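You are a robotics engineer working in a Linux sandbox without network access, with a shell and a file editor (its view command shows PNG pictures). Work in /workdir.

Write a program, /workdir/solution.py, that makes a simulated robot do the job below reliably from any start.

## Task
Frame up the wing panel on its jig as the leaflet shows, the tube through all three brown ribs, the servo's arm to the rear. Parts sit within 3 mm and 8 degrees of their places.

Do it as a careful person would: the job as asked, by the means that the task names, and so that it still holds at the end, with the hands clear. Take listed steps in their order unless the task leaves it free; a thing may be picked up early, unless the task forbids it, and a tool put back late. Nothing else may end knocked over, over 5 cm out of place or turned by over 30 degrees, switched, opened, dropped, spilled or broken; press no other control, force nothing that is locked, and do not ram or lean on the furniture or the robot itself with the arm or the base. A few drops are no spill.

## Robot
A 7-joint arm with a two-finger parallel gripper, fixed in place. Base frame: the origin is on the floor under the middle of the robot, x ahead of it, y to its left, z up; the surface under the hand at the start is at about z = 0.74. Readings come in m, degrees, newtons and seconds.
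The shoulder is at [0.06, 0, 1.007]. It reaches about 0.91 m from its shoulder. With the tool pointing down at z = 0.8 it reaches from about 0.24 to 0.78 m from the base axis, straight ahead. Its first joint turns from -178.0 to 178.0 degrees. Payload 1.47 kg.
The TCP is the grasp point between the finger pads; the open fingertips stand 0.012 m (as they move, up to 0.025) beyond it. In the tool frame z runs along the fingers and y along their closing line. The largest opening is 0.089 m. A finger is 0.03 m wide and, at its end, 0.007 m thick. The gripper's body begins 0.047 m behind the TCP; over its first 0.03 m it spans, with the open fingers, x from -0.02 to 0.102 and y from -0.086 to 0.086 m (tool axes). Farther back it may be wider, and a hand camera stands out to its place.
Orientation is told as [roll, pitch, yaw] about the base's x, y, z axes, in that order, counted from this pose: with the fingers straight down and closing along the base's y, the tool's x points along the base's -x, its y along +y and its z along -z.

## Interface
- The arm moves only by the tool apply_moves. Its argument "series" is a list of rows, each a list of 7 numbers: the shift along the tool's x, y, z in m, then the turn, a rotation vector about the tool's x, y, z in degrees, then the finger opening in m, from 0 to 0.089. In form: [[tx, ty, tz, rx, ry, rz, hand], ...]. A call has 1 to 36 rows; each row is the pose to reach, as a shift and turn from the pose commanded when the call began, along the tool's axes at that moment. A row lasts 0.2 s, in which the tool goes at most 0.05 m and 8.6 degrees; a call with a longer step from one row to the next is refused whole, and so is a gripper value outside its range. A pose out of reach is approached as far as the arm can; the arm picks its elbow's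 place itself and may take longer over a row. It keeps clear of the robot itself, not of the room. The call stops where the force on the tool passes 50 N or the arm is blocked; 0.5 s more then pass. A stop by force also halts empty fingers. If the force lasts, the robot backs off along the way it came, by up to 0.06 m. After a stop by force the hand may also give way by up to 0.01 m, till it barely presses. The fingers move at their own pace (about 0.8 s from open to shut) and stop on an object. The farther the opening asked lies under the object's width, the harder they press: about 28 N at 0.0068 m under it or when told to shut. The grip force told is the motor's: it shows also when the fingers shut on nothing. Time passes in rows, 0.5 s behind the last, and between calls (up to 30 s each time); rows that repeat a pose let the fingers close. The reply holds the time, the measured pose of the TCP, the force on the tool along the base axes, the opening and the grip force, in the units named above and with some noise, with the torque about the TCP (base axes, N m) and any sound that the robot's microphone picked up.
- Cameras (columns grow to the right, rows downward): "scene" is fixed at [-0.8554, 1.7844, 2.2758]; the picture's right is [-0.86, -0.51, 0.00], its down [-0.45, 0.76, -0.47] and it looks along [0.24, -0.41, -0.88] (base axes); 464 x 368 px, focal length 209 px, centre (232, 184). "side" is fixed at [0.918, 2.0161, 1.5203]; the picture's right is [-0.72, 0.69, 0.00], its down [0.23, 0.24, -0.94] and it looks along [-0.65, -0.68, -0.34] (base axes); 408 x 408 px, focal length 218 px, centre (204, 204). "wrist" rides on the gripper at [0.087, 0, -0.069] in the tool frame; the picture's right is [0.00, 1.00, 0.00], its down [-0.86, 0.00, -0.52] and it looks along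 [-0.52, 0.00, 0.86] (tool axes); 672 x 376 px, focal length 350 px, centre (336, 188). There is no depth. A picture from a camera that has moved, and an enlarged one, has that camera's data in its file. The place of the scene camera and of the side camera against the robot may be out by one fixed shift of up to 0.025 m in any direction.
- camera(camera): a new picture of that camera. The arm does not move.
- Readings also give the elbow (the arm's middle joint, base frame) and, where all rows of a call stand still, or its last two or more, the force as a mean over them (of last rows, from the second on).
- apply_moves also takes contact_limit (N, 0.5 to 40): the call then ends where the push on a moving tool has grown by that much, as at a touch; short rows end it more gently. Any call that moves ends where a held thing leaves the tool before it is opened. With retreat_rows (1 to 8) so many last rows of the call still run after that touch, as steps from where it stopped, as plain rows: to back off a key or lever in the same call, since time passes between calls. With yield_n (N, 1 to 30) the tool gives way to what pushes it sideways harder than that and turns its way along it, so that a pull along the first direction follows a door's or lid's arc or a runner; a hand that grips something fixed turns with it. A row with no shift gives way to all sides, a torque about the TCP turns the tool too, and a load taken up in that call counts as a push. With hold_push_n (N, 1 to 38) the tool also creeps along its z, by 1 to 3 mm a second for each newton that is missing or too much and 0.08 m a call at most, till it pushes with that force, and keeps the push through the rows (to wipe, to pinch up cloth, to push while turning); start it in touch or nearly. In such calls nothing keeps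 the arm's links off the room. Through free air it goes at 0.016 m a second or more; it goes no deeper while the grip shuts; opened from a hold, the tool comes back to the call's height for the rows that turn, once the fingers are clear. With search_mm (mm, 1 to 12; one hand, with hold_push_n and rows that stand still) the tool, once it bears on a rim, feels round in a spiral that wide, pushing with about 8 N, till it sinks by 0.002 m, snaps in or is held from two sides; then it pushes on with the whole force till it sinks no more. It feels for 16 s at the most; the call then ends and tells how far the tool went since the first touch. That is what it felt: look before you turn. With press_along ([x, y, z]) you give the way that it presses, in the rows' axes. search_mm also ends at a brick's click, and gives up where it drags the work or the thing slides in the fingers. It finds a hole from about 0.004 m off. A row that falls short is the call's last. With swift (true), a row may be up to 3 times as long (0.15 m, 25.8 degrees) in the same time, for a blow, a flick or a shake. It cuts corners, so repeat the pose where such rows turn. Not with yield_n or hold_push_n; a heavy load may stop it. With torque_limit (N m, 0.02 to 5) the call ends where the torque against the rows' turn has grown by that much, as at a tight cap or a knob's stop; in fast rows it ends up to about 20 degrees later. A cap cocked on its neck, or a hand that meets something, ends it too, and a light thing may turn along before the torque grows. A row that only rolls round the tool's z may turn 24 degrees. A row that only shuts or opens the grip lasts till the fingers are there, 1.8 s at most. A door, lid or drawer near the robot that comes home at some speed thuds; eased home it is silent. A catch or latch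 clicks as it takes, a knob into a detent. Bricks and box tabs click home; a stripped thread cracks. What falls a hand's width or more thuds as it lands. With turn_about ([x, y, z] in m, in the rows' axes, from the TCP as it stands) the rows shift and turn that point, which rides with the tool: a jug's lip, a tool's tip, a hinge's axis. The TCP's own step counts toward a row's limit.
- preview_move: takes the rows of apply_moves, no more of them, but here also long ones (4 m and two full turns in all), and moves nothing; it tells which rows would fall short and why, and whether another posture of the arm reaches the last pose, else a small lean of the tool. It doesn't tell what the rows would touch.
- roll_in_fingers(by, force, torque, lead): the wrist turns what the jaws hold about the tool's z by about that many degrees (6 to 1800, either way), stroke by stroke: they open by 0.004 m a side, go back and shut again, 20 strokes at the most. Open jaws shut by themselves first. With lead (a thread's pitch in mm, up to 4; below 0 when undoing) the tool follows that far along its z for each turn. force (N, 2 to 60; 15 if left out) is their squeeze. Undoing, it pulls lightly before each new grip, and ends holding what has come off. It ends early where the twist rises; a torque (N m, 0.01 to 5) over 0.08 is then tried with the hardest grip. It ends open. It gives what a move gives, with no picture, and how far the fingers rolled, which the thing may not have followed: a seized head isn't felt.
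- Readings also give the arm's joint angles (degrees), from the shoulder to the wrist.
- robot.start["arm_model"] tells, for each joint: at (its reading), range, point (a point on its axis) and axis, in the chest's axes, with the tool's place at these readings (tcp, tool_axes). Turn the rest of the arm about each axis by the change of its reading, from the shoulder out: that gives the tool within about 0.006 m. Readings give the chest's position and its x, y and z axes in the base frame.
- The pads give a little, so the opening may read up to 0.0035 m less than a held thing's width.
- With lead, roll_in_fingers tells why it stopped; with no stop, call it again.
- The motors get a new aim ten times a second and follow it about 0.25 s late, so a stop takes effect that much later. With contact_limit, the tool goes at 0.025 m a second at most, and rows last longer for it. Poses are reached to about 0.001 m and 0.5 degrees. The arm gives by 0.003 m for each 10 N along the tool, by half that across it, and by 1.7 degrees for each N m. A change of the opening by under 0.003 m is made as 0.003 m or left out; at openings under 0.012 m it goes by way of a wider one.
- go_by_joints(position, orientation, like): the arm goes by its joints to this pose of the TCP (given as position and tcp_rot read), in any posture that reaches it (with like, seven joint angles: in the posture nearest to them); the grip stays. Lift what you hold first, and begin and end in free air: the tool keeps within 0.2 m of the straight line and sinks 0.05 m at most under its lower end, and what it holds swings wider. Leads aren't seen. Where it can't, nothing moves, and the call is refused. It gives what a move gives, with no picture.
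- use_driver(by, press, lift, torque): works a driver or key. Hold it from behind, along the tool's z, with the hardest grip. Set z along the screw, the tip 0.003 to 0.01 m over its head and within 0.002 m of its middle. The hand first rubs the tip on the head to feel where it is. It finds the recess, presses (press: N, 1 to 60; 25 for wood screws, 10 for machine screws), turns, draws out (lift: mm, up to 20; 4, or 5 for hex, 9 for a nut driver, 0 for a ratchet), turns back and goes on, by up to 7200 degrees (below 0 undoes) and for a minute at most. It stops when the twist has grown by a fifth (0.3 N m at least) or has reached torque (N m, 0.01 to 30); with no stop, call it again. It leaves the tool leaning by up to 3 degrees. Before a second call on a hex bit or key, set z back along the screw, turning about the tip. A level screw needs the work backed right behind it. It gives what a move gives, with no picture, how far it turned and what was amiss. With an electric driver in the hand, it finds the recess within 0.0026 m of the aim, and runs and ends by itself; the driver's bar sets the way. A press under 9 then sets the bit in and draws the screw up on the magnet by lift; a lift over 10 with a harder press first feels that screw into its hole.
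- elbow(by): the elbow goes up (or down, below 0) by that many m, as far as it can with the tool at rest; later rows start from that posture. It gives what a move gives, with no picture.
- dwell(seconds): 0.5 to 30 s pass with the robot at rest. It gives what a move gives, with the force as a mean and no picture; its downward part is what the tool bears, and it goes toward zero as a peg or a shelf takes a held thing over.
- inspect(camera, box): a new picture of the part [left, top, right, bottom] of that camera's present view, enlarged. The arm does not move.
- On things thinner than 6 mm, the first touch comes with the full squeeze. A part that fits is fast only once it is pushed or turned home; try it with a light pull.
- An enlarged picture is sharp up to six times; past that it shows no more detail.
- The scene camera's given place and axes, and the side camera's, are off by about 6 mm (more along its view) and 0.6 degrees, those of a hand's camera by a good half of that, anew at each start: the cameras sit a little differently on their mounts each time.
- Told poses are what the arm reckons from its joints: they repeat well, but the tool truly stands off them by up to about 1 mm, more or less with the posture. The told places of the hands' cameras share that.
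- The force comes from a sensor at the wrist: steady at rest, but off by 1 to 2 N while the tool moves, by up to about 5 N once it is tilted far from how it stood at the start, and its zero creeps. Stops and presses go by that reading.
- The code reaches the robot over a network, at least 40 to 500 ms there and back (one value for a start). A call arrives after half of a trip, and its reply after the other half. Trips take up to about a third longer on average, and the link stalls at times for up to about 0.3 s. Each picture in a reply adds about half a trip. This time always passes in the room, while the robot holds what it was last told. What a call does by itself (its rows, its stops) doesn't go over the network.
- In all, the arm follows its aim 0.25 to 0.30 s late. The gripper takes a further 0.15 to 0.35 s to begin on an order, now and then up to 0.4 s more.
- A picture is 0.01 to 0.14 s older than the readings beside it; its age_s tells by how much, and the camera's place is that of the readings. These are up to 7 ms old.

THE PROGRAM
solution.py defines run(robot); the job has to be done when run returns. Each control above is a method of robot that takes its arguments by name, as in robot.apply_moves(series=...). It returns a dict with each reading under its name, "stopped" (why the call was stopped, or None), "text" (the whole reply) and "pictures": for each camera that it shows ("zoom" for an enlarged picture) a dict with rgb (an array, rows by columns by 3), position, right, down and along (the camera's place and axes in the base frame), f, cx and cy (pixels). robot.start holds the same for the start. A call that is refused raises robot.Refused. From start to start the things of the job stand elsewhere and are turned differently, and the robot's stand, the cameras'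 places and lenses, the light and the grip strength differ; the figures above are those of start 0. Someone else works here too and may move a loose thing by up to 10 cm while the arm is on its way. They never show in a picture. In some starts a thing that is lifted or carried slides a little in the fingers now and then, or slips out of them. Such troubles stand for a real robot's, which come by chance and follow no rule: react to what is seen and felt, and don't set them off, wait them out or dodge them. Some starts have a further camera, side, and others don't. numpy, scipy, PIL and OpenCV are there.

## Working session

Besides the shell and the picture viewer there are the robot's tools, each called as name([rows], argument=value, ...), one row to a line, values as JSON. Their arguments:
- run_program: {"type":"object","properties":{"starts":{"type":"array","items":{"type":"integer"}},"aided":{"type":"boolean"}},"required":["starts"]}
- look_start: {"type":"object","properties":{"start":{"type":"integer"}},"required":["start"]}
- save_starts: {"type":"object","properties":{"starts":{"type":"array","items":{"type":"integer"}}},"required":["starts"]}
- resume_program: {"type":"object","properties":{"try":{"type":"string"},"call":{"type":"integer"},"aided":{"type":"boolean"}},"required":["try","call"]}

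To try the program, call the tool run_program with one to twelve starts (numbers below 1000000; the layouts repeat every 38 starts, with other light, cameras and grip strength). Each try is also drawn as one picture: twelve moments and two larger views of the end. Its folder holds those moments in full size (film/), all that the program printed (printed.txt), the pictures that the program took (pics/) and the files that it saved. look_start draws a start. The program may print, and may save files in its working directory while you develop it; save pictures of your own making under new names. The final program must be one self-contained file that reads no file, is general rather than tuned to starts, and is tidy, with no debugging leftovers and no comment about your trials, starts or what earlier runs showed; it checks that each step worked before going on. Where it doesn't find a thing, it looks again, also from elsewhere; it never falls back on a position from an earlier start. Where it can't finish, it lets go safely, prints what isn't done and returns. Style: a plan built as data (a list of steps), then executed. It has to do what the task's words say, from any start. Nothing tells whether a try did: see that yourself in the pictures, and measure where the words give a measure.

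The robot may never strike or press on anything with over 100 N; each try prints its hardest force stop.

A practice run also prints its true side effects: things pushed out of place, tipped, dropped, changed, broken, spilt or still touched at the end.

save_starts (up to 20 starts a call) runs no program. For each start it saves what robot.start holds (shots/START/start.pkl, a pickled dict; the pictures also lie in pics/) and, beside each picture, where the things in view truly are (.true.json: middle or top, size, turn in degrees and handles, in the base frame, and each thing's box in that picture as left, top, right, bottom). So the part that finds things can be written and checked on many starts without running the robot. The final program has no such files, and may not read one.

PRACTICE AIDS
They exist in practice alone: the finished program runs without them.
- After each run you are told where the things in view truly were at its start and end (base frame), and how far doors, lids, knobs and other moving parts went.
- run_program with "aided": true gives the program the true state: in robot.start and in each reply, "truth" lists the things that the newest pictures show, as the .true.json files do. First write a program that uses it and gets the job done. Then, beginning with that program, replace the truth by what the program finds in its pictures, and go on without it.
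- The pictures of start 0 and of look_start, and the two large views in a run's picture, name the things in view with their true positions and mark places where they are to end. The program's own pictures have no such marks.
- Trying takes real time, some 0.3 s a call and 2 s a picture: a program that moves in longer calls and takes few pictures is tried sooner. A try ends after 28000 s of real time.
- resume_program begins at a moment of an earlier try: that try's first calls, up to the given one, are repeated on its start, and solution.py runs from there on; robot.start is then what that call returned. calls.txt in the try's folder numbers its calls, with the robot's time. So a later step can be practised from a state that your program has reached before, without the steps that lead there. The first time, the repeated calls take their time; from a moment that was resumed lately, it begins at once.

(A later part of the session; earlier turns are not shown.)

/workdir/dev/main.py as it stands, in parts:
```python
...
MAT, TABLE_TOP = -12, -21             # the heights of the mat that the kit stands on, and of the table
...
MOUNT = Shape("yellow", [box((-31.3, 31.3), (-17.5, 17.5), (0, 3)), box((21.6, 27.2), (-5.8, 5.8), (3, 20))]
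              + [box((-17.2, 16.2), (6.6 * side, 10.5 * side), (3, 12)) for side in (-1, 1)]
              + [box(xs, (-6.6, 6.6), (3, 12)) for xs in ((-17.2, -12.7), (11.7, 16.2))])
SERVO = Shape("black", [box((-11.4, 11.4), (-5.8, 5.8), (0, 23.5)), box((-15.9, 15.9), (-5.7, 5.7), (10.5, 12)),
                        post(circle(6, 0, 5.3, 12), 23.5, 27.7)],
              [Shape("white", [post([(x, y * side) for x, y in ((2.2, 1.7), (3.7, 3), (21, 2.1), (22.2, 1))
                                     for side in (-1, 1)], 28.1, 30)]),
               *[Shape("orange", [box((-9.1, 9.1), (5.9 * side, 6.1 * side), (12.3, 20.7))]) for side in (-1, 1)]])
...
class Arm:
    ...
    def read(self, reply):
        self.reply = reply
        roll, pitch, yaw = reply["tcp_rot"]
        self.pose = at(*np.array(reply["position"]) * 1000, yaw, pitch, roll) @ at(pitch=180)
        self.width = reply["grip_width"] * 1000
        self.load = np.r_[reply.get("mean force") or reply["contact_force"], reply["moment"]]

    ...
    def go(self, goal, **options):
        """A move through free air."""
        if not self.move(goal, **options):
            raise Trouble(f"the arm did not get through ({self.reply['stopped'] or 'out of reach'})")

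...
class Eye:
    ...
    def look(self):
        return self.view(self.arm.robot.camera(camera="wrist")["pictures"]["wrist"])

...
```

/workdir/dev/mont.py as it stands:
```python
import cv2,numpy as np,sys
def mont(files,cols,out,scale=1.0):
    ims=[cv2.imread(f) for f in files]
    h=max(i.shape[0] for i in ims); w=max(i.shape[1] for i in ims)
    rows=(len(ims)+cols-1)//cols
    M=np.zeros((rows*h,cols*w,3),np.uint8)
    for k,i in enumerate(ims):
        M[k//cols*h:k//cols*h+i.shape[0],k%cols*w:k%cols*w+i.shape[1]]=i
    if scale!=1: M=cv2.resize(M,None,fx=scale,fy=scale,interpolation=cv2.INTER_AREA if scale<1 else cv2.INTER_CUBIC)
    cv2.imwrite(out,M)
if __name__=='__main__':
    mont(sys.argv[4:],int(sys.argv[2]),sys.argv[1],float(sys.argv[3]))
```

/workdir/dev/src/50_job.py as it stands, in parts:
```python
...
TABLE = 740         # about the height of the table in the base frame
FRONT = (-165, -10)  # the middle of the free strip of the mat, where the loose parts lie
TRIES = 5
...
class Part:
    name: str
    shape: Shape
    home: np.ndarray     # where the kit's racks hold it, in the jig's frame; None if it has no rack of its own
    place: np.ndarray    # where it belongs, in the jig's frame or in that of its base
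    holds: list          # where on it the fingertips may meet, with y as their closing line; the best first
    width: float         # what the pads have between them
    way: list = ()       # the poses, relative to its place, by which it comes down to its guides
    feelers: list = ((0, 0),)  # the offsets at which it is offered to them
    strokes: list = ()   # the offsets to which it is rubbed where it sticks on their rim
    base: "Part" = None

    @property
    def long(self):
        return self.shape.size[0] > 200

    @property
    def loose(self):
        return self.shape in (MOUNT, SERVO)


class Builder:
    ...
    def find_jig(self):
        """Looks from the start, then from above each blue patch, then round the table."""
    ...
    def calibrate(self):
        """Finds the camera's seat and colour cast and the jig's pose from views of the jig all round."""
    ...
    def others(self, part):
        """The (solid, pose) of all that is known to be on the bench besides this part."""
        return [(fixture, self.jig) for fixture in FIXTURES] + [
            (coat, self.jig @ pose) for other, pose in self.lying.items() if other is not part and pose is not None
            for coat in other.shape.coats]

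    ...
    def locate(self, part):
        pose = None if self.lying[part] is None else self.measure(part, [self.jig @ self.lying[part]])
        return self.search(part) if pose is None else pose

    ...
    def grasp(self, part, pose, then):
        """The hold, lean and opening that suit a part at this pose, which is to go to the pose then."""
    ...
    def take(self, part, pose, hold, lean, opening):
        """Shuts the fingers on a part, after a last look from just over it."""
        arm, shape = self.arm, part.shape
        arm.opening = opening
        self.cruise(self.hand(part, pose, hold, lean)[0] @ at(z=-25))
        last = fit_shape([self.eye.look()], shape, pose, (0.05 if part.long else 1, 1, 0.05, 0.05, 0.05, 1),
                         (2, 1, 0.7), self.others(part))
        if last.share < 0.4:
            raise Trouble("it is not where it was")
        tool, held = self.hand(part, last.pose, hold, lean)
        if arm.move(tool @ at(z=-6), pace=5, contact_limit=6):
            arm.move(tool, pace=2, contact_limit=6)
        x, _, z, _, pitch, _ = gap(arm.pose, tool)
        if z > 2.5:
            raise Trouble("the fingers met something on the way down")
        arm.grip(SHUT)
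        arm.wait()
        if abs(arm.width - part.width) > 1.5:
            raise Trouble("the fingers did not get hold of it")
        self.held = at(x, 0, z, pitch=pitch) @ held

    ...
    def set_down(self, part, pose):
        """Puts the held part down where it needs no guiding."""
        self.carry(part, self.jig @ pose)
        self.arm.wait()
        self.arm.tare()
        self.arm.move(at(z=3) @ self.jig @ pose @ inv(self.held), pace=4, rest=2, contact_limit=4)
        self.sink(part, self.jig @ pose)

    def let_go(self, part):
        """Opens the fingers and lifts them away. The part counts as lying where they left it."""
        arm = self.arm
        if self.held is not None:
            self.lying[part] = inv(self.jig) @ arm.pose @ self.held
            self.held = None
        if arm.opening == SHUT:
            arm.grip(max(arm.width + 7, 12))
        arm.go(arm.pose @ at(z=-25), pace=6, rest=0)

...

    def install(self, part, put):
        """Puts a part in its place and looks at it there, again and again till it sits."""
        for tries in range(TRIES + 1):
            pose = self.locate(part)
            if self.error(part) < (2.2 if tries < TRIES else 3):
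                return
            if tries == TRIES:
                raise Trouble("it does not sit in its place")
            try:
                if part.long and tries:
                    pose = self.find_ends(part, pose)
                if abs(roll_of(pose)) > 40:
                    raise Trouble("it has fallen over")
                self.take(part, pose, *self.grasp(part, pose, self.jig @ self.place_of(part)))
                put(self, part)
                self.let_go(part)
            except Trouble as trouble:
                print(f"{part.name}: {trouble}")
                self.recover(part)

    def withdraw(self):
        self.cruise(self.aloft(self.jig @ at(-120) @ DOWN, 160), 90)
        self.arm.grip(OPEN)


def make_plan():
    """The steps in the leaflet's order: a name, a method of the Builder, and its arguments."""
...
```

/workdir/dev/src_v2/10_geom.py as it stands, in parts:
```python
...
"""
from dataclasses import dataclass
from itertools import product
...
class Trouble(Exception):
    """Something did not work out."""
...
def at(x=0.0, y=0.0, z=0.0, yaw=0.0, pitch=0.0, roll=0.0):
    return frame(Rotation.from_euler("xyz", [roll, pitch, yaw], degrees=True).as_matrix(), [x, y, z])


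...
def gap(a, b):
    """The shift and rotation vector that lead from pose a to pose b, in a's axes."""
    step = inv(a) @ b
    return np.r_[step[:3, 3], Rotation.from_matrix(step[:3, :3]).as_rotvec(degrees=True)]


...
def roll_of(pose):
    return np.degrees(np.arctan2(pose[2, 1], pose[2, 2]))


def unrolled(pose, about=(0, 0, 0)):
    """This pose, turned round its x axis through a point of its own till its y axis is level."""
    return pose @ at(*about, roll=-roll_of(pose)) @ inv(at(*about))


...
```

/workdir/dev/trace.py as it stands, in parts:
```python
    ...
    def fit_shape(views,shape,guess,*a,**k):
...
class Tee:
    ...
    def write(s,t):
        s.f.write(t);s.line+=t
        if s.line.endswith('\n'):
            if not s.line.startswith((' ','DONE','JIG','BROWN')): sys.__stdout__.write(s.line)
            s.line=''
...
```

View /tmp/m.png

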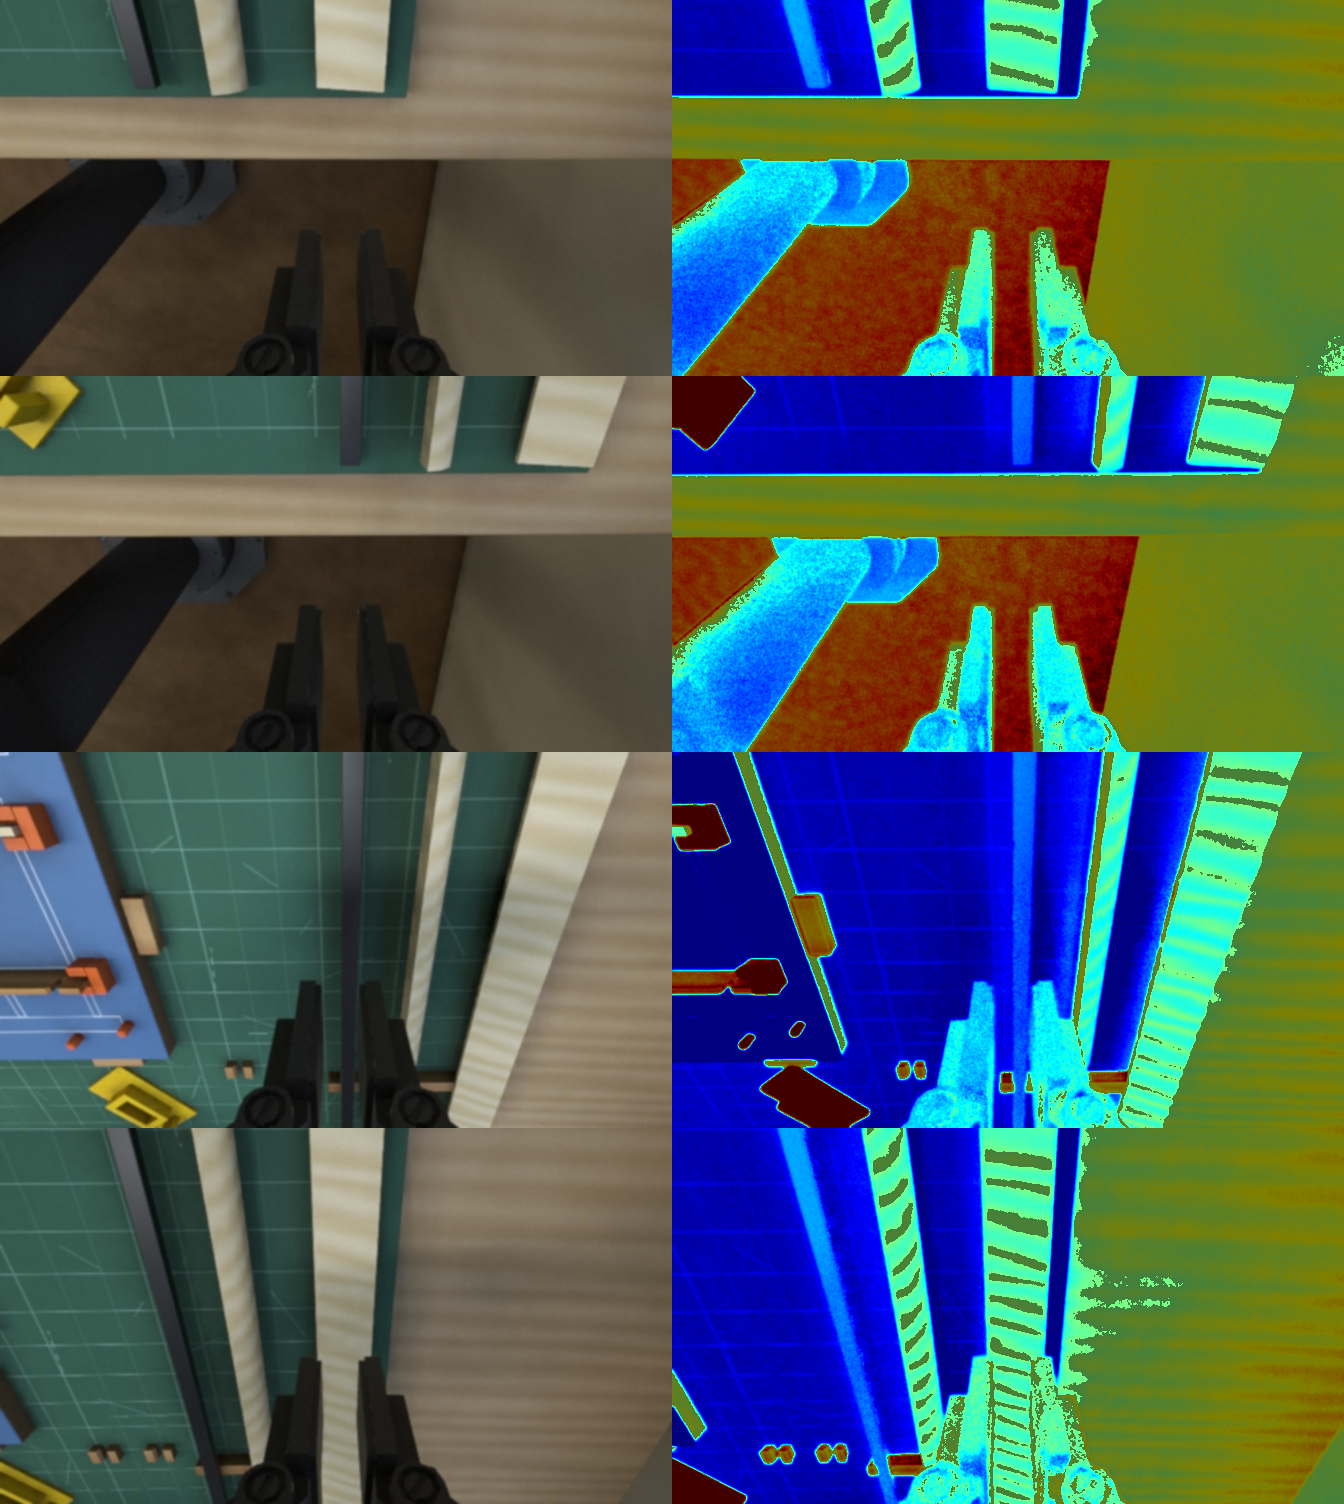

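```bash
cd /workdir; cat runs/018_start28/printed.txt | cut -c1-220 | tail -8; ls runs/018_start28/pics | wc -l; grep -h "servo" runs/017_start9/log.txt | tail -5 | cut -c1-200; python3 dev/mont.py /tmp/m.png 2 0.7 $(ls runs/018_start28/pics/*_wrist.png | tail -4) $(ls runs/017_start9/pics/*_wrist.png | tail -4)
```

```text
servo mount [-172. -155.   -5.] 0.759 -153.0 0
wing servo [-228.  143.  -18.] 0.746 -48.0 90
servo mount [-172. -155.   -5.] 0.759 -153.0 0
wing servo [-228.  143.  -18.] 0.746 -48.0 90
12
servo mount 705.3
servo 763.2
```

View /tmp/m.png

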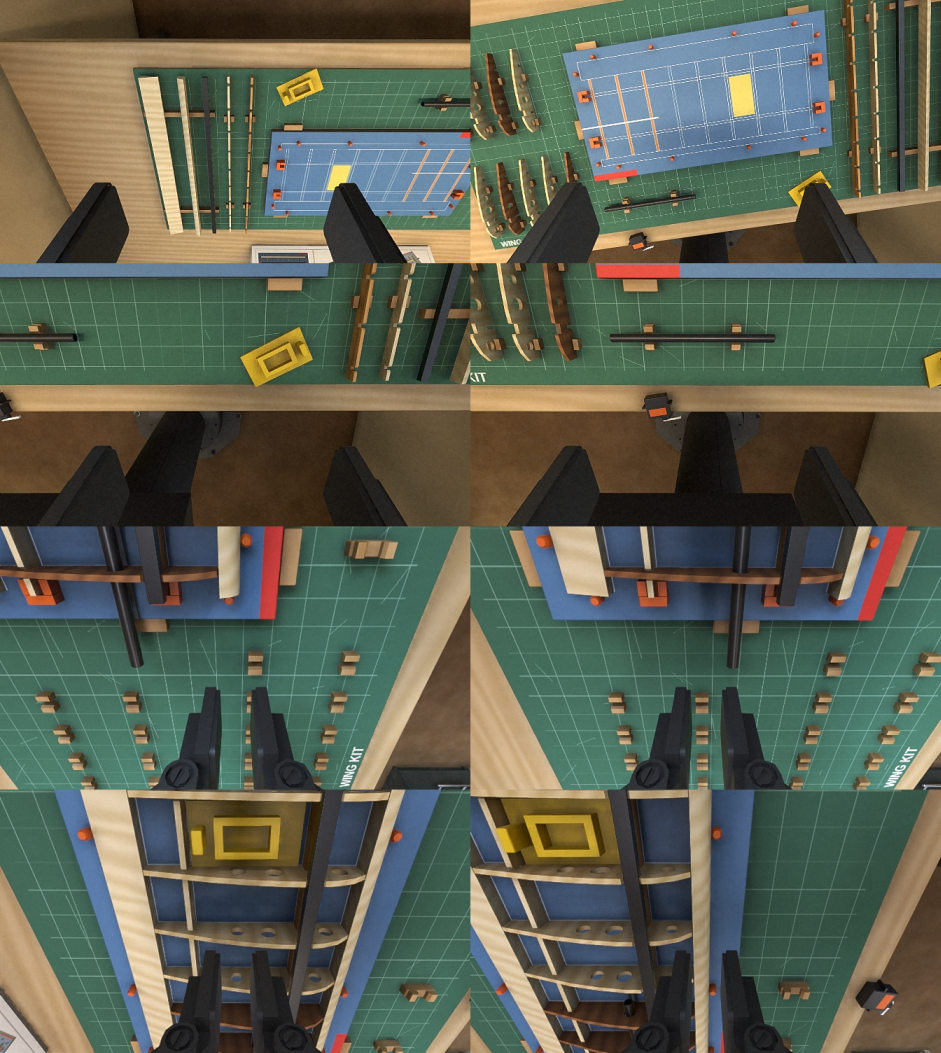

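```bash
cd /workdir/dev; python3 - <<'E'
p='src/50_job.py';s=open(p).read()
def rep(a,b):
    global s
    assert s.count(a)==1,(s.count(a),a)
    s=s.replace(a,b)
rep('''    base: "Part" = None

''','''    base: "Part" = None

    def __eq__(self, other):
        """A part stays the same one, however it is to be held and wherever it is to go."""
        return self.name == other.name

    def __hash__(self):
        return hash(self.name)

''')
s=s.replace("other is not part","other != part")
rep("if other != part and pose is not None for coat in other.shape.coats]\n        return max","if other != part and pose is not None for coat in other.shape.coats]\n        return max")
rep("return self.name == other.name","return isinstance(other, Part) and self.name == other.name")
rep('''        last = fit_shape([self.eye.look()], shape, pose, (0.05 if part.long else 1, 1, 0.05, 0.05, 0.05, 1),
                         (2, 1, 0.7), self.others(part))''','''        last = fit_shape([self.eye.look()], shape, pose, (0.05 if part.long else 1, 1, 0.05, 0.05, 0.05, 1),
                         (2, 1, 0.7), self.others(part), inv(pose) @ unrolled(pose))''')
rep('''    def let_go(self, part):''','''    def let_go(self, part, room=7):''')
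rep("max(arm.width + 7, 12)","max(arm.width + room, 12)")
rep('''    def install(self''','''    def stand_up(self, part, pose):
        """Lays the servo, which has fallen on its side, on the free mat, and turns it upright there by its lugs."""
        side, spot = np.sign(roll_of(pose)), at(*FRONT, MAT)
        upright = at(yaw=90 + 90 * side)
        flat = upright @ at(z=5.8, roll=90 * side)
        for holds, place in (([at(0, y, z, yaw) for z in (1.5, 5) for y in (9, 11) for yaw in (90, -90)], flat),
                             ([at(0, 3, 15.2, -90, -62)], upright)):
            task = replace(part, holds=[inv(flat) @ hold for hold in holds], width=31.8, place=spot @ place)
            self.take(task, pose, *self.grasp(task, pose, self.jig @ task.place))
            self.set_down(task, task.place)
            self.let_go(task, 18)
            pose = self.locate(part)
            if norm(gap(self.jig @ task.place, pose)[3:]) > 30:
                raise Trouble("it did not stay as it was put down")
        return pose

    def install(self''')
rep('''                if abs(roll_of(pose)) > 40:
''','''                if abs(roll_of(pose)) > 60 and part.shape is SERVO:
                    pose = self.stand_up(part, pose)
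                if abs(roll_of(pose)) > 40:
''')
rep("FRONT = (-165, -10)","FRONT = (-170, -10)")
open(p,'w').write(s)
p='src/10_geom.py';s=open(p).read()
rep("import dataclass","import dataclass, replace")
open(p,'w').write(s)
E
cat > t7.py <<'E'
def test(robot):
    plan=make_plan()
    b=Builder(robot,[a[0] for _,_,a in plan if a])
    b.find_jig();b.calibrate()
    for name,action,args in plan:
        if args and args[0].shape in (MOUNT,SERVO):
            action(b,*args)
    b.withdraw()
E
./build.sh dbg.py t7.py trace.py
```

```text
built
```

run_program(starts=[9,28], aided=true)

```text
start 9: the program ran to its end; ended at 543 s after 422 calls; force stops 0; side effects: none; picture: runs/025_start9/film.png
truly, at the start (base frame, m): tall slotted spar middle [0.55, -0.216, 0.757], turned 0.0 degrees; low slotted spar middle [0.55, -0.25, 0.755], turned 0.0 degrees; root rib middle [0.461, 0.237, 0.761], turned -90.0 degrees; wing rib middle [0.461, 0.385, 0.761], turned -90.0 degrees; wing rib middle [0.461, 0.311, 0.761], turned -90.0 degrees; carbon joiner tube middle [0.42, 0.12, 0.761], turned -90.0 degrees; servo mount middle [0.382, 0.037, 0.759], turned 2.0 degrees; carbon top spar middle [0.55, -0.284, 0.762], turned 0.0 degrees; leading edge strip middle [0.55, -0.318, 0.766], turned 0.0 degrees; trailing edge strip middle [0.55, -0.364, 0.763], turned 0.0 degrees; wing jig middle [0.57, 0.01, 0.759], turned -90.0 degrees; green kit board middle [0.55, 0.01, 0.751], turned -90.0 degrees
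truly, at the end (base frame, m): tall slotted spar middle [0.55, -0.216, 0.757], turned 0.0 degrees; low slotted spar middle [0.55, -0.25, 0.755], turned 0.0 degrees; root rib middle [0.461, 0.237, 0.761], turned -90.0 degrees; wing rib middle [0.461, 0.385, 0.761], turned -90.0 degrees; wing rib middle [0.461, 0.311, 0.761], turned -90.0 degrees; wing rib middle [0.461, 0.274, 0.761], turned -90.0 degrees; carbon joiner tube middle [0.42, 0.12, 0.761], turned -90.0 degrees; carbon top spar middle [0.55, -0.284, 0.762], turned 0.0 degrees; leading edge strip middle [0.55, -0.318, 0.766], turned 0.0 degrees; trailing edge strip middle [0.55, -0.364, 0.763], turned 0.0 degrees; green kit board middle [0.55, 0.01, 0.751], turned -90.0 degrees; wing jig middle [0.571, 0.01, 0.759], turned -90.0 degrees
servo: it does not go into its place

start 28: the program ran to its end; ended at 246 s after 166 calls; force stops 0; side effects: none; picture: runs/025_start28/film.png
truly, at the start (base frame, m): tall slotted spar middle [0.55, -0.316, 0.757], turned 0.0 degrees; low slotted spar middle [0.55, -0.35, 0.755], turned 0.0 degrees; root rib middle [0.461, 0.248, 0.761], turned -90.0 degrees; wing rib middle [0.461, 0.285, 0.761], turned -90.0 degrees; wing rib middle [0.626, 0.285, 0.761], turned -90.0 degrees; carbon joiner tube middle [0.42, 0.02, 0.761], turned -90.0 degrees; servo mount middle [0.398, -0.242, 0.759], turned -153.0 degrees; carbon top spar middle [0.55, -0.384, 0.762], turned 0.0 degrees; leading edge strip middle [0.55, -0.418, 0.766], turned 0.0 degrees; trailing edge strip middle [0.55, -0.464, 0.763], turned 0.0 degrees; green kit board middle [0.55, -0.09, 0.751], turned -90.0 degrees; wing jig middle [0.57, -0.09, 0.759], turned -90.0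 degrees
truly, at the end (base frame, m): tall slotted spar middle [0.55, -0.316, 0.757], turned 0.0 degrees; low slotted spar middle [0.55, -0.35, 0.755], turned 0.0 degrees; root rib middle [0.461, 0.248, 0.761], turned -90.0 degrees; root rib middle [0.461, 0.137, 0.761], turned -90.0 degrees; wing rib middle [0.461, 0.285, 0.761], turned -90.0 degrees; wing rib middle [0.461, 0.174, 0.761], turned -90.0 degrees; wing rib middle [0.626, 0.285, 0.761], turned -90.0 degrees; carbon joiner tube middle [0.42, 0.02, 0.761], turned -90.0 degrees; carbon top spar middle [0.55, -0.384, 0.762], turned 0.0 degrees; leading edge strip middle [0.55, -0.418, 0.766], turned 0.0 degrees; trailing edge strip middle [0.55, -0.464, 0.763], turned 0.0 degrees; green kit board middle [0.55, -0.09, 0.751], turned -90.0 degrees; wing jig middle [0.57, -0.09, 0.759], turned -90.0 degrees; wing panel leaflet middle [0.89, -0.09, 0.873], turned -90.0 degrees
```

```bash
cd /workdir; ls; ls runs | tail -30; wc -l dev/src/*.py; cat runs/025_start9/log.txt | cut -c1-220 | head -150
```

```text
__pycache__
dev
pics
runs
shots
solution.py
start0
018_start15
018_start16
018_start22
018_start25
018_start26
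018_start27
018_start28
019_start0
020_start39
020_start40
020_start41
020_start45
020_start46
020_start49
020_start50
020_start51
020_start54
020_start55
020_start56
020_start61
022_start51
023_start40
024_start40
024_start46
024_start49
024_start51
024_start56
024_start61
025_start28
025_start9
   70 dev/src/10_geom.py
  203 dev/src/20_shapes.py
  290 dev/src/30_vision.py
  136 dev/src/40_arm.py
  504 dev/src/50_job.py
 1203 total
JIG [571.29   9.18 761.54  -0.     0.03  -0.02] [-0.33 -0.41 -0.98  0.17 -0.   -0.01] [0.97 1.01 1.02]
   fit[search] 0.66 358 [-187.81   27.45  -11.82    0.44    0.35  -87.63]
   fit[search] 0.80 430 [-187.85   27.47  -11.97   -0.36   -0.11   92.39]
   fit[search] 0.80 429 [-187.85   27.47  -11.97   -0.37   -0.11   92.39]
   fit[search] 0.68 367 [-187.79   27.53  -11.71    0.43   -0.31  -87.49]
   fit[measure] n16 0.85 259 [ 0.07  0.12 -0.22  0.44 -0.04 -0.09] T-m [-1.3  0.2 -0.4] yaw 2.0 tilt 0
   fit[measure] n16 0.73 219 [ 0.11 -0.17 -0.29 -0.31  1.56 -0.84] T-m [-1.3  0.7 -0.4] yaw 2.0 tilt 0
   AT servo mount t 53 err 206.8 [-187.97   27.53  -12.19    0.08   -0.15   92.29] 
   GRASP [24.4  0.  14. ] yaw -90 (0, 16.6)
   fit[take] n17 0.82 107 [-0.26 -0.13 -0.01  0.01  0.   -0.07] T-m [-1.5  0.5 -0.4] yaw 2.0 tilt 0
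    tips c [-189.11   52.35    7.27] F [-0.2   0.1   0.   -0.02 -0.03 -0.01] w 16.7 
    tips c [-188.81   51.55    1.67] F [-0.3   0.2   0.   -0.04 -0.04 -0.01] w 16.7 
   fit[sight] n18 0.72 67 [ 1.35 -1.02 -0.    0.   -0.    0.12] T-m [-2.7  2.3 -3.6] yaw -90.0 tilt 0
   jig[sight] 0.95 378 [-0.35  0.18 -0.1  -0.01 -0.04 -0.01]
    part c [ -1.21 -60.42  36.01] F [ 0.19 -0.41  0.06  0.06  0.04 -0.01] w 5.6 
    part c [ -2.   -60.86  16.87] F [ 0.3  -0.25  0.17  0.07  0.03 -0.01] w 5.6 
    part c [ -0.97 -59.55  10.8 ] F [ 0.16  0.15 -0.01  0.    0.02  0.  ] w 5.6 
    part c [ -1.12 -60.89   4.96] F [ 0.06  0.09  0.07 -0.04  0.03  0.  ] w 5.6 
    part   [ -1.72 -59.89   2.86] F [ 0.02 -0.26  0.14  0.06 -0.01  0.01] w 5.6 
    part   [ -1.15 -59.92   2.52] F [-0.69 -0.22  2.98  0.14  0.02  0.01] w 5.6 
    part   [ -0.38 -60.06   2.48] F [-1.17 -0.22  4.86  0.14  0.04  0.02] w 5.6 
    part   [ -0.12 -60.02   2.44] F [-0.9  -0.68  6.27  0.14  0.03  0.01] w 5.6 
    part   [  0.05 -60.12   2.3 ] F [-1.23 -0.18  9.34  0.16  0.03  0.01] w 5.6 
    part   [ -1.48 -59.99   2.28] F [ 0.61 -0.41  2.31  0.12 -0.06 -0.01] w 5.6 
   SINK 2.5
    part c [ -0.97 -59.65  35.97] F [ 0.17 -0.35  0.08  0.08  0.01 -0.01] w 5.6 
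    part c [ -2.04 -59.28  16.44] F [ 0.21 -0.34  0.16  0.1   0.01 -0.01] w 5.6 
    part c [ -1.17 -58.44  11.5 ] F [ 0.1  -0.13  0.03  0.06 -0.02  0.  ] w 5.6 
    part c [ -1.55 -58.74   4.91] F [ 0.01 -0.1  -0.1   0.07 -0.03  0.  ] w 5.6 
    part   [ -1.45 -58.84   2.71] F [ 0.03 -0.03  0.14 -0.03  0.03  0.  ] w 5.6 
    part   [ -0.98 -59.     2.37] F [-0.58  0.01  2.95 -0.05  0.01  0.  ] w 5.6 
    part   [  0.02 -58.9    2.37] F [-1.18  0.02  4.79 -0.07  0.05 -0.02] w 5.6 
    part   [  0.29 -58.9    2.23] F [-1.11 -0.4   6.23 -0.05  0.05  0.  ] w 5.6 
    part   [  0.52 -58.83   2.15] F [-1.38  0.13  9.23 -0.04  0.05 -0.01] w 5.6 
    part   [ -1.18 -58.84   2.57] F [ 0.59 -0.27  2.34 -0.04 -0.02  0.01] w 5.6 
   SINK 2.4
   fit[measure] n20 0.83 229 [-0.16  1.65 -2.62 -0.54 -0.06  0.09] T-m [-0.9  0.9 -0.5] yaw -90.0 tilt 0
   AT servo mount t 114 err 2.9 [ -1.38 -57.21  -0.18  -0.39  -0.25   0.55] [-0.38  2.79 -0.18 -0.39 -0.25  0.55]
   GRASP [24.4  0.  14. ] yaw 90 (0, 16.6)
   fit[take] n21 0.87 122 [ 0.22  0.5  -0.02  0.01 -0.01  0.24] T-m [-1.1  0.4 -0.5] yaw -90.0 tilt 0
    tips c [ 23.39 -56.32  19.17] F [ 0.08 -0.05  0.21 -0.02  0.03  0.  ] w 16.7 
    tips c [ 23.71 -55.83  13.37] F [-0.02 -0.15  0.21 -0.01  0.01  0.  ] w 16.7 
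   fit[sight] n22 0.87 81 [ 0.72  1.22 -0.   -0.   -0.    0.02] T-m [-1.9  0.1 -0.8] yaw -90.0 tilt 0
   jig[sight] 0.94 333 [-0.03  0.02  0.    0.01 -0.    0.02]
    part c [ -1.13 -60.09  36.07] F [ 0.08 -0.09  0.05 -0.06  0.04  0.  ] w 5.6 
    part c [ -0.76 -60.78  16.79] F [ 0.26  0.06  0.18 -0.03  0.05 -0.01] w 5.6 
    part c [ -0.9  -59.8   11.15] F [ 0.06  0.44  0.18 -0.07  0.04  0.  ] w 5.6 
    part c [ -0.78 -59.95   5.13] F [ 0.05  0.23  0.15 -0.03  0.06  0.01] w 5.6 
    part   [ -0.88 -59.85   3.23] F [-0.07 -0.09 -0.05 -0.02 -0.03 -0.01] w 5.6 
    part   [ -0.78 -59.95   1.13] F [-0.08 -0.05 -0.13 -0.01 -0.04 -0.01] w 5.6 
    part   [ -0.85 -60.35  -0.05] F [ 0.39  0.3   2.01 -0.01 -0.08  0.  ] w 5.6 
    part   [ -0.71 -60.51  -0.01] F [-1.57  0.34  6.07 -0.03  0.   -0.01] w 5.6 
    part   [ -2.18 -59.95   0.23] F [ 0.07 -0.19  1.13 -0.03 -0.07  0.  ] w 5.6 
   SINK -0.0
   fit[measure] n24 0.88 280 [ 1.13 -1.49 -0.4   0.26 -0.18  0.03] T-m [-1.2  0.3 -0.4] yaw -90.0 tilt 0
   AT servo mount t 153 err 1.4 [ -1.22 -61.36  -0.15   0.3    0.03  -0.02] [-0.22 -1.36 -0.15  0.3   0.03 -0.02]
DONE servo mount t 153 real 249
   fit[search] 0.56 181 [-219.62   85.83  -14.87  -90.08    0.78   80.59]
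   fit[search] 0.58 187 [-219.62   85.84  -14.85  -90.24    0.68   80.58]
   fit[search] 0.40 139 [-219.67   85.77  -14.76   91.08    0.33 -100.14]
   fit[search] 0.58 186 [-219.62   85.84  -14.87  -90.22    0.7    80.59]
   fit[measure] n30 0.59 113 [ 0.01 -0.93 -0.22 -1.8   0.12 -0.41] T-m [-1.6  0.3 -1.2] yaw 166.0 tilt 90
   fit[measure] n30 0.41 79 [ 0.12  1.17 -0.18  3.51 -1.22 -2.62] T-m [-0.6  6.3 -0.9] yaw 166.0 tilt 90
   AT servo t 169 err 277.2 [-219.41   85.83  -13.92  -92.04    0.27   80.48] 
   GRASP [0.  4.3 9. ] yaw -45 (0, 42.8)
   fit[take] n31 0.78 74 [-0.1   0.01 -0.24 -0.    0.   -0.  ] T-m [-1.9  0.5 -1.2] yaw 166.0 tilt 90
    tips c [-227.89   87.35  -11.72] F [-0.2   0.02  0.13 -0.04 -0.04 -0.01] w 42.8 
    tips c [-228.26   87.2   -17.12] F [ 0.    0.02 -0.07 -0.04 -0.02 -0.01] w 42.8 
    part c [-169.44   -9.99   -3.65] F [ 0.2  -0.07  0.07 -0.02  0.01  0.01] w 31.9 
    part   [-170.34  -10.39   -4.55] F [-0.01 -0.05  0.17 -0.01  0.01  0.01] w 31.9 
    part   [-169.3    -9.99   -5.35] F [-0.89 -0.85  4.81 -0.03  0.07  0.01] w 31.9 
    part   [-169.08  -10.05   -5.46] F [-1.38  0.67  7.22  0.01  0.1   0.01] w 31.9 
    part   [-170.64   -9.29   -5.25] F [-0.03 -0.14  0.6   0.01  0.02  0.  ] w 31.9 
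   SINK 0.8
   fit[measure] n33 0.68 130 [ 1.3   0.81  1.05 -0.57  0.57 -2.75] T-m [-1.3  1.  -0.6] yaw 22.0 tilt 90
   AT servo t 205 err 182.0 [-169.61   -8.38   -6.09  -90.36   -2.68   -0.59] 
   GRASP [ 0.  -9.4  3. ] yaw -90 (0, 42.8)
   fit[take] n34 0.74 70 [ 0.62  0.   -0.41 -0.   -1.2  -0.01] T-m [-1.6  1.4 -0.6] yaw 22.0 tilt 90
    tips c [-168.47    0.59    5.99] F [ 0.29  0.08  0.14 -0.01  0.02 -0.01] w 42.8 
    tips c [-169.47   -4.62    3.71] F [ 0.39 -0.12  0.04 -0.02  0.03 -0.02] w 42.8 
    part c [-170.    -10.4    -7.95] F [-0.86  0.04  3.13  0.01  0.    0.02] w 31.9 
    part   [-170.    -10.4    -8.05] F [-2.2   0.4   6.39 -0.01  0.    0.  ] w 31.9 
    part   [-170.    -10.4    -8.05] F [-3.21  0.76  9.23  0.    0.   -0.01] w 31.9 
    part   [-171.26  -10.     -7.15] F [-0.02 -0.05  0.12  0.01 -0.01  0.  ] w 31.9 
   SINK 3.9
   fit[measure] n36 0.84 132 [ 2.88 -0.16 -4.46 -0.1  -1.53 -0.11] T-m [-1.7  0.9 -1.1] yaw -90.0 tilt 0
   AT servo t 242 err 175.3 [-168.39  -10.16  -11.61   -0.09   -1.47   -0.24] 
   GRASP [ 0.  0. 13.] yaw 0 (0, 23)
   fit[take] n37 0.82 73 [ 0.   -0.04 -0.    0.    0.01  0.03] T-m [-1.7  0.9 -1.1] yaw -90.0 tilt 0
    tips c [-168.49  -10.2     7.61] F [ 0.28 -0.27  0.66  0.    0.02  0.04] w 22.9 
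    tips c [-168.3   -10.43    1.21] F [ 0.18 -0.17  0.56 -0.01 -0.01  0.04] w 22.9 
   fit[sight] n38 0.55 21 [ 1.81 -0.32 -0.    0.    0.   -0.13] T-m [-3.8  0.9 -5.7] yaw -90.0 tilt 1
   jig[sight] 0.93 552 [ 0.03 -0.18  0.18  0.07 -0.04 -0.01]
    part c [ -1.6  -61.03  16.26] F [ 0.24 -0.11  0.69  0.02  0.02  0.  ] w 12.1 
    part c [ -1.87 -61.64  13.66] F [ 0.12 -0.1   0.45  0.02 -0.05  0.  ] w 12.1 
    part   [ -1.97 -61.64  11.66] F [ 0.    0.05 -0.07  0.01  0.03  0.  ] w 12.1 
    part   [ -1.27 -61.24  10.56] F [-0.09  0.08 -0.12 -0.03  0.03 -0.01] w 12.1 
    part   [ -1.27 -61.44   8.26] F [-0.02  0.   -0.2   0.02  0.06  0.  ] w 12.1 
    part   [ -0.54 -61.54   7.57] F [-0.35  0.01  2.3  -0.01  0.04  0.  ] w 12.1 
    part   [ -0.5  -61.5    7.48] F [-0.33 -0.45  4.97 -0.03 -0.01  0.  ] w 12.1 
    part   [ -0.5  -61.5    7.48] F [-1.19 -0.35  6.85 -0.06  0.    0.  ] w 12.1 
    part   [ -0.5  -61.4    7.48] F [-3.03 -0.14 10.33 -0.05  0.05 -0.02] w 12.1 
    part   [ -1.64 -61.04   7.37] F [ 0.61 -0.37  2.38 -0.04 -0.02  0.  ] w 12.1 
   SINK 4.4
    part c [ -1.11 -62.24  16.86] F [-0.18 -0.07 -0.37  0.01  0.01  0.  ] w 12.1 
    part c [ -0.63 -61.77  13.95] F [ 0.03  0.03 -0.39 -0.01  0.05 -0.01] w 12.1 
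    part   [ -0.93 -61.97  11.75] F [ 0.    0.05  0.18 -0.01 -0.04  0.  ] w 12.1 
    part   [ -1.43 -60.87   9.65] F [-0.05 -0.01  0.22  0.    0.    0.  ] w 12.1 
    part   [ -0.93 -61.77   7.65] F [-0.12  0.    0.28  0.   -0.02  0.01] w 12.1 
    part   [ -0.83 -61.17   7.35] F [-0.23 -0.47  2.23  0.01 -0.02  0.  ] w 12.1 
    part   [ -0.36 -61.17   7.36] F [-1.93 -0.11  6.47 -0.01 -0.01  0.  ] w 12.1 
    part   [  0.57 -61.06   7.36] F [-2.    0.4   9.07 -0.02 -0.06  0.01] w 12.1 
    part   [ -2.29 -60.97   7.45] F [0.01 0.06 1.11 0.03 0.01 0.01] w 12.1 
   SINK 4.3
    part c [ -1.64 -61.6   15.26] F [-0.1   0.01 -0.01  0.01 -0.01  0.  ] w 12.1 
    part c [ -2.54 -61.83  14.46] F [-0.02  0.03  0.09  0.03 -0.03  0.  ] w 12.1 
    part   [ -2.83 -60.93  12.36] F [-0.12 -0.06  0.1  -0.03  0.    0.  ] w 12.1 
    part   [ -2.43 -62.    10.26] F [-0.08 -0.01  0.16 -0.05  0.    0.01] w 12.1 
    part   [ -2.33 -61.93   8.16] F [-0.08 -0.04  0.19  0.   -0.02  0.  ] w 12.1 
    part   [ -2.57 -61.03   7.46] F [-0.27 -0.08  2.36 -0.03 -0.04  0.01] w 12.1 
    part   [ -2.37 -61.13   7.46] F [-1.8   0.19  6.6  -0.01  0.04  0.01] w 12.1 
    part   [ -2.14 -61.13   7.47] F [-1.53  0.66  7.87 -0.01  0.01  0.01] w 12.1 
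    part   [ -2.14 -61.13   7.47] F [-2.56  0.82  9.83  0.    0.04  0.01] w 12.1 
    part   [ -2.9  -60.7    7.37] F [ 0.78 -0.38  2.82 -0.02  0.    0.  ] w 12.1 
   SINK 4.4
    part c [ -1.64 -60.83  16.26] F [-0.07 -0.06  0.01 -0.03  0.01  0.  ] w 12.1 
    part c [ -1.54 -61.14  14.16] F [-0.01 -0.09 -0.08 -0.04  0.02 -0.01] w 12.1 
    part   [ -1.44 -61.14  11.96] F [0.06 0.03 0.08 0.01 0.01 0.01] w 12.1 
    part   [ -1.54 -60.24  10.66] F [0.04 0.03 0.09 0.02 0.02 0.01] w 12.1 
    part   [ -1.74 -60.24   8.36] F [-0.03 -0.05  0.21  0.01 -0.02  0.  ] w 12.1 
    part   [ -0.97 -61.24   7.36] F [-0.07  0.35  1.89  0.02 -0.03  0.01] w 12.1 
    part   [ -1.   -61.24   7.37] F [-0.7   0.94  5.83  0.02  0.    0.01] w 12.1 
    part   [ -0.84 -61.24   7.37] F [-1.59  1.03  7.78  0.02  0.    0.01] w 12.1 
    part   [ -0.87 -61.31   7.37] F [-1.87  0.05  9.19  0.03  0.01  0.02] w 12.1 
    part   [ -2.   -61.01   7.37] F [ 0.77 -0.16  2.82 -0.02 -0.03  0.  ] w 12.1 
   SINK 4.3
    part c [ -1.9  -62.86  16.35] F [ 0.12  0.07 -0.12  0.01  0.04  0.  ] w 12.1 
    part c [ -1.34 -61.53  14.26] F [0.07 0.   0.15 0.04 0.01 0.  ] w 12.1 
    part   [ -1.93 -62.73  11.96] F [-0.05  0.08  0.02 -0.05 -0.01  0.  ] w 12.1 
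    part   [ -0.93 -62.23  10.16] F [ 0.03  0.19 -0.03 -0.07  0.    0.  ] w 12.1 
    part   [ -2.03 -62.73   8.06] F [-0.02  0.16 -0.04 -0.02  0.    0.01] w 12.1 
    part   [ -1.43 -62.4    7.36] F [-0.16 -0.21  2.42 -0.01  0.    0.  ] w 12.1 
    part   [ -0.97 -62.4    7.36] F [-1.65  0.05  6.1  -0.04  0.05  0.  ] w 12.1 
    part   [ -0.73 -62.33   7.37] F [-1.6   0.55  7.49 -0.02  0.01  0.01] w 12.1 
    part   [ -0.74 -62.4    7.37] F [-2.03 -0.42  8.99 -0.02  0.02  0.02] w 12.1 
    part   [ -1.7  -61.9    7.37] F [ 0.74 -0.3   2.57 -0.04 -0.04  0.  ] w 12.1 
   SINK 4.3
    part c [ -0.54 -61.33  16.66] F [-0.1   0.04 -0.24 -0.02 -0.01  0.01] w 12.1 
    part c [ -1.74 -61.74  14.06] F [ 0.01  0.03 -0.07  0.01 -0.01  0.01] w 12.1 
    part   [ -1.94 -61.84  12.06] F [-0.03  0.07  0.08 -0.02  0.01  0.  ] w 12.1 
```

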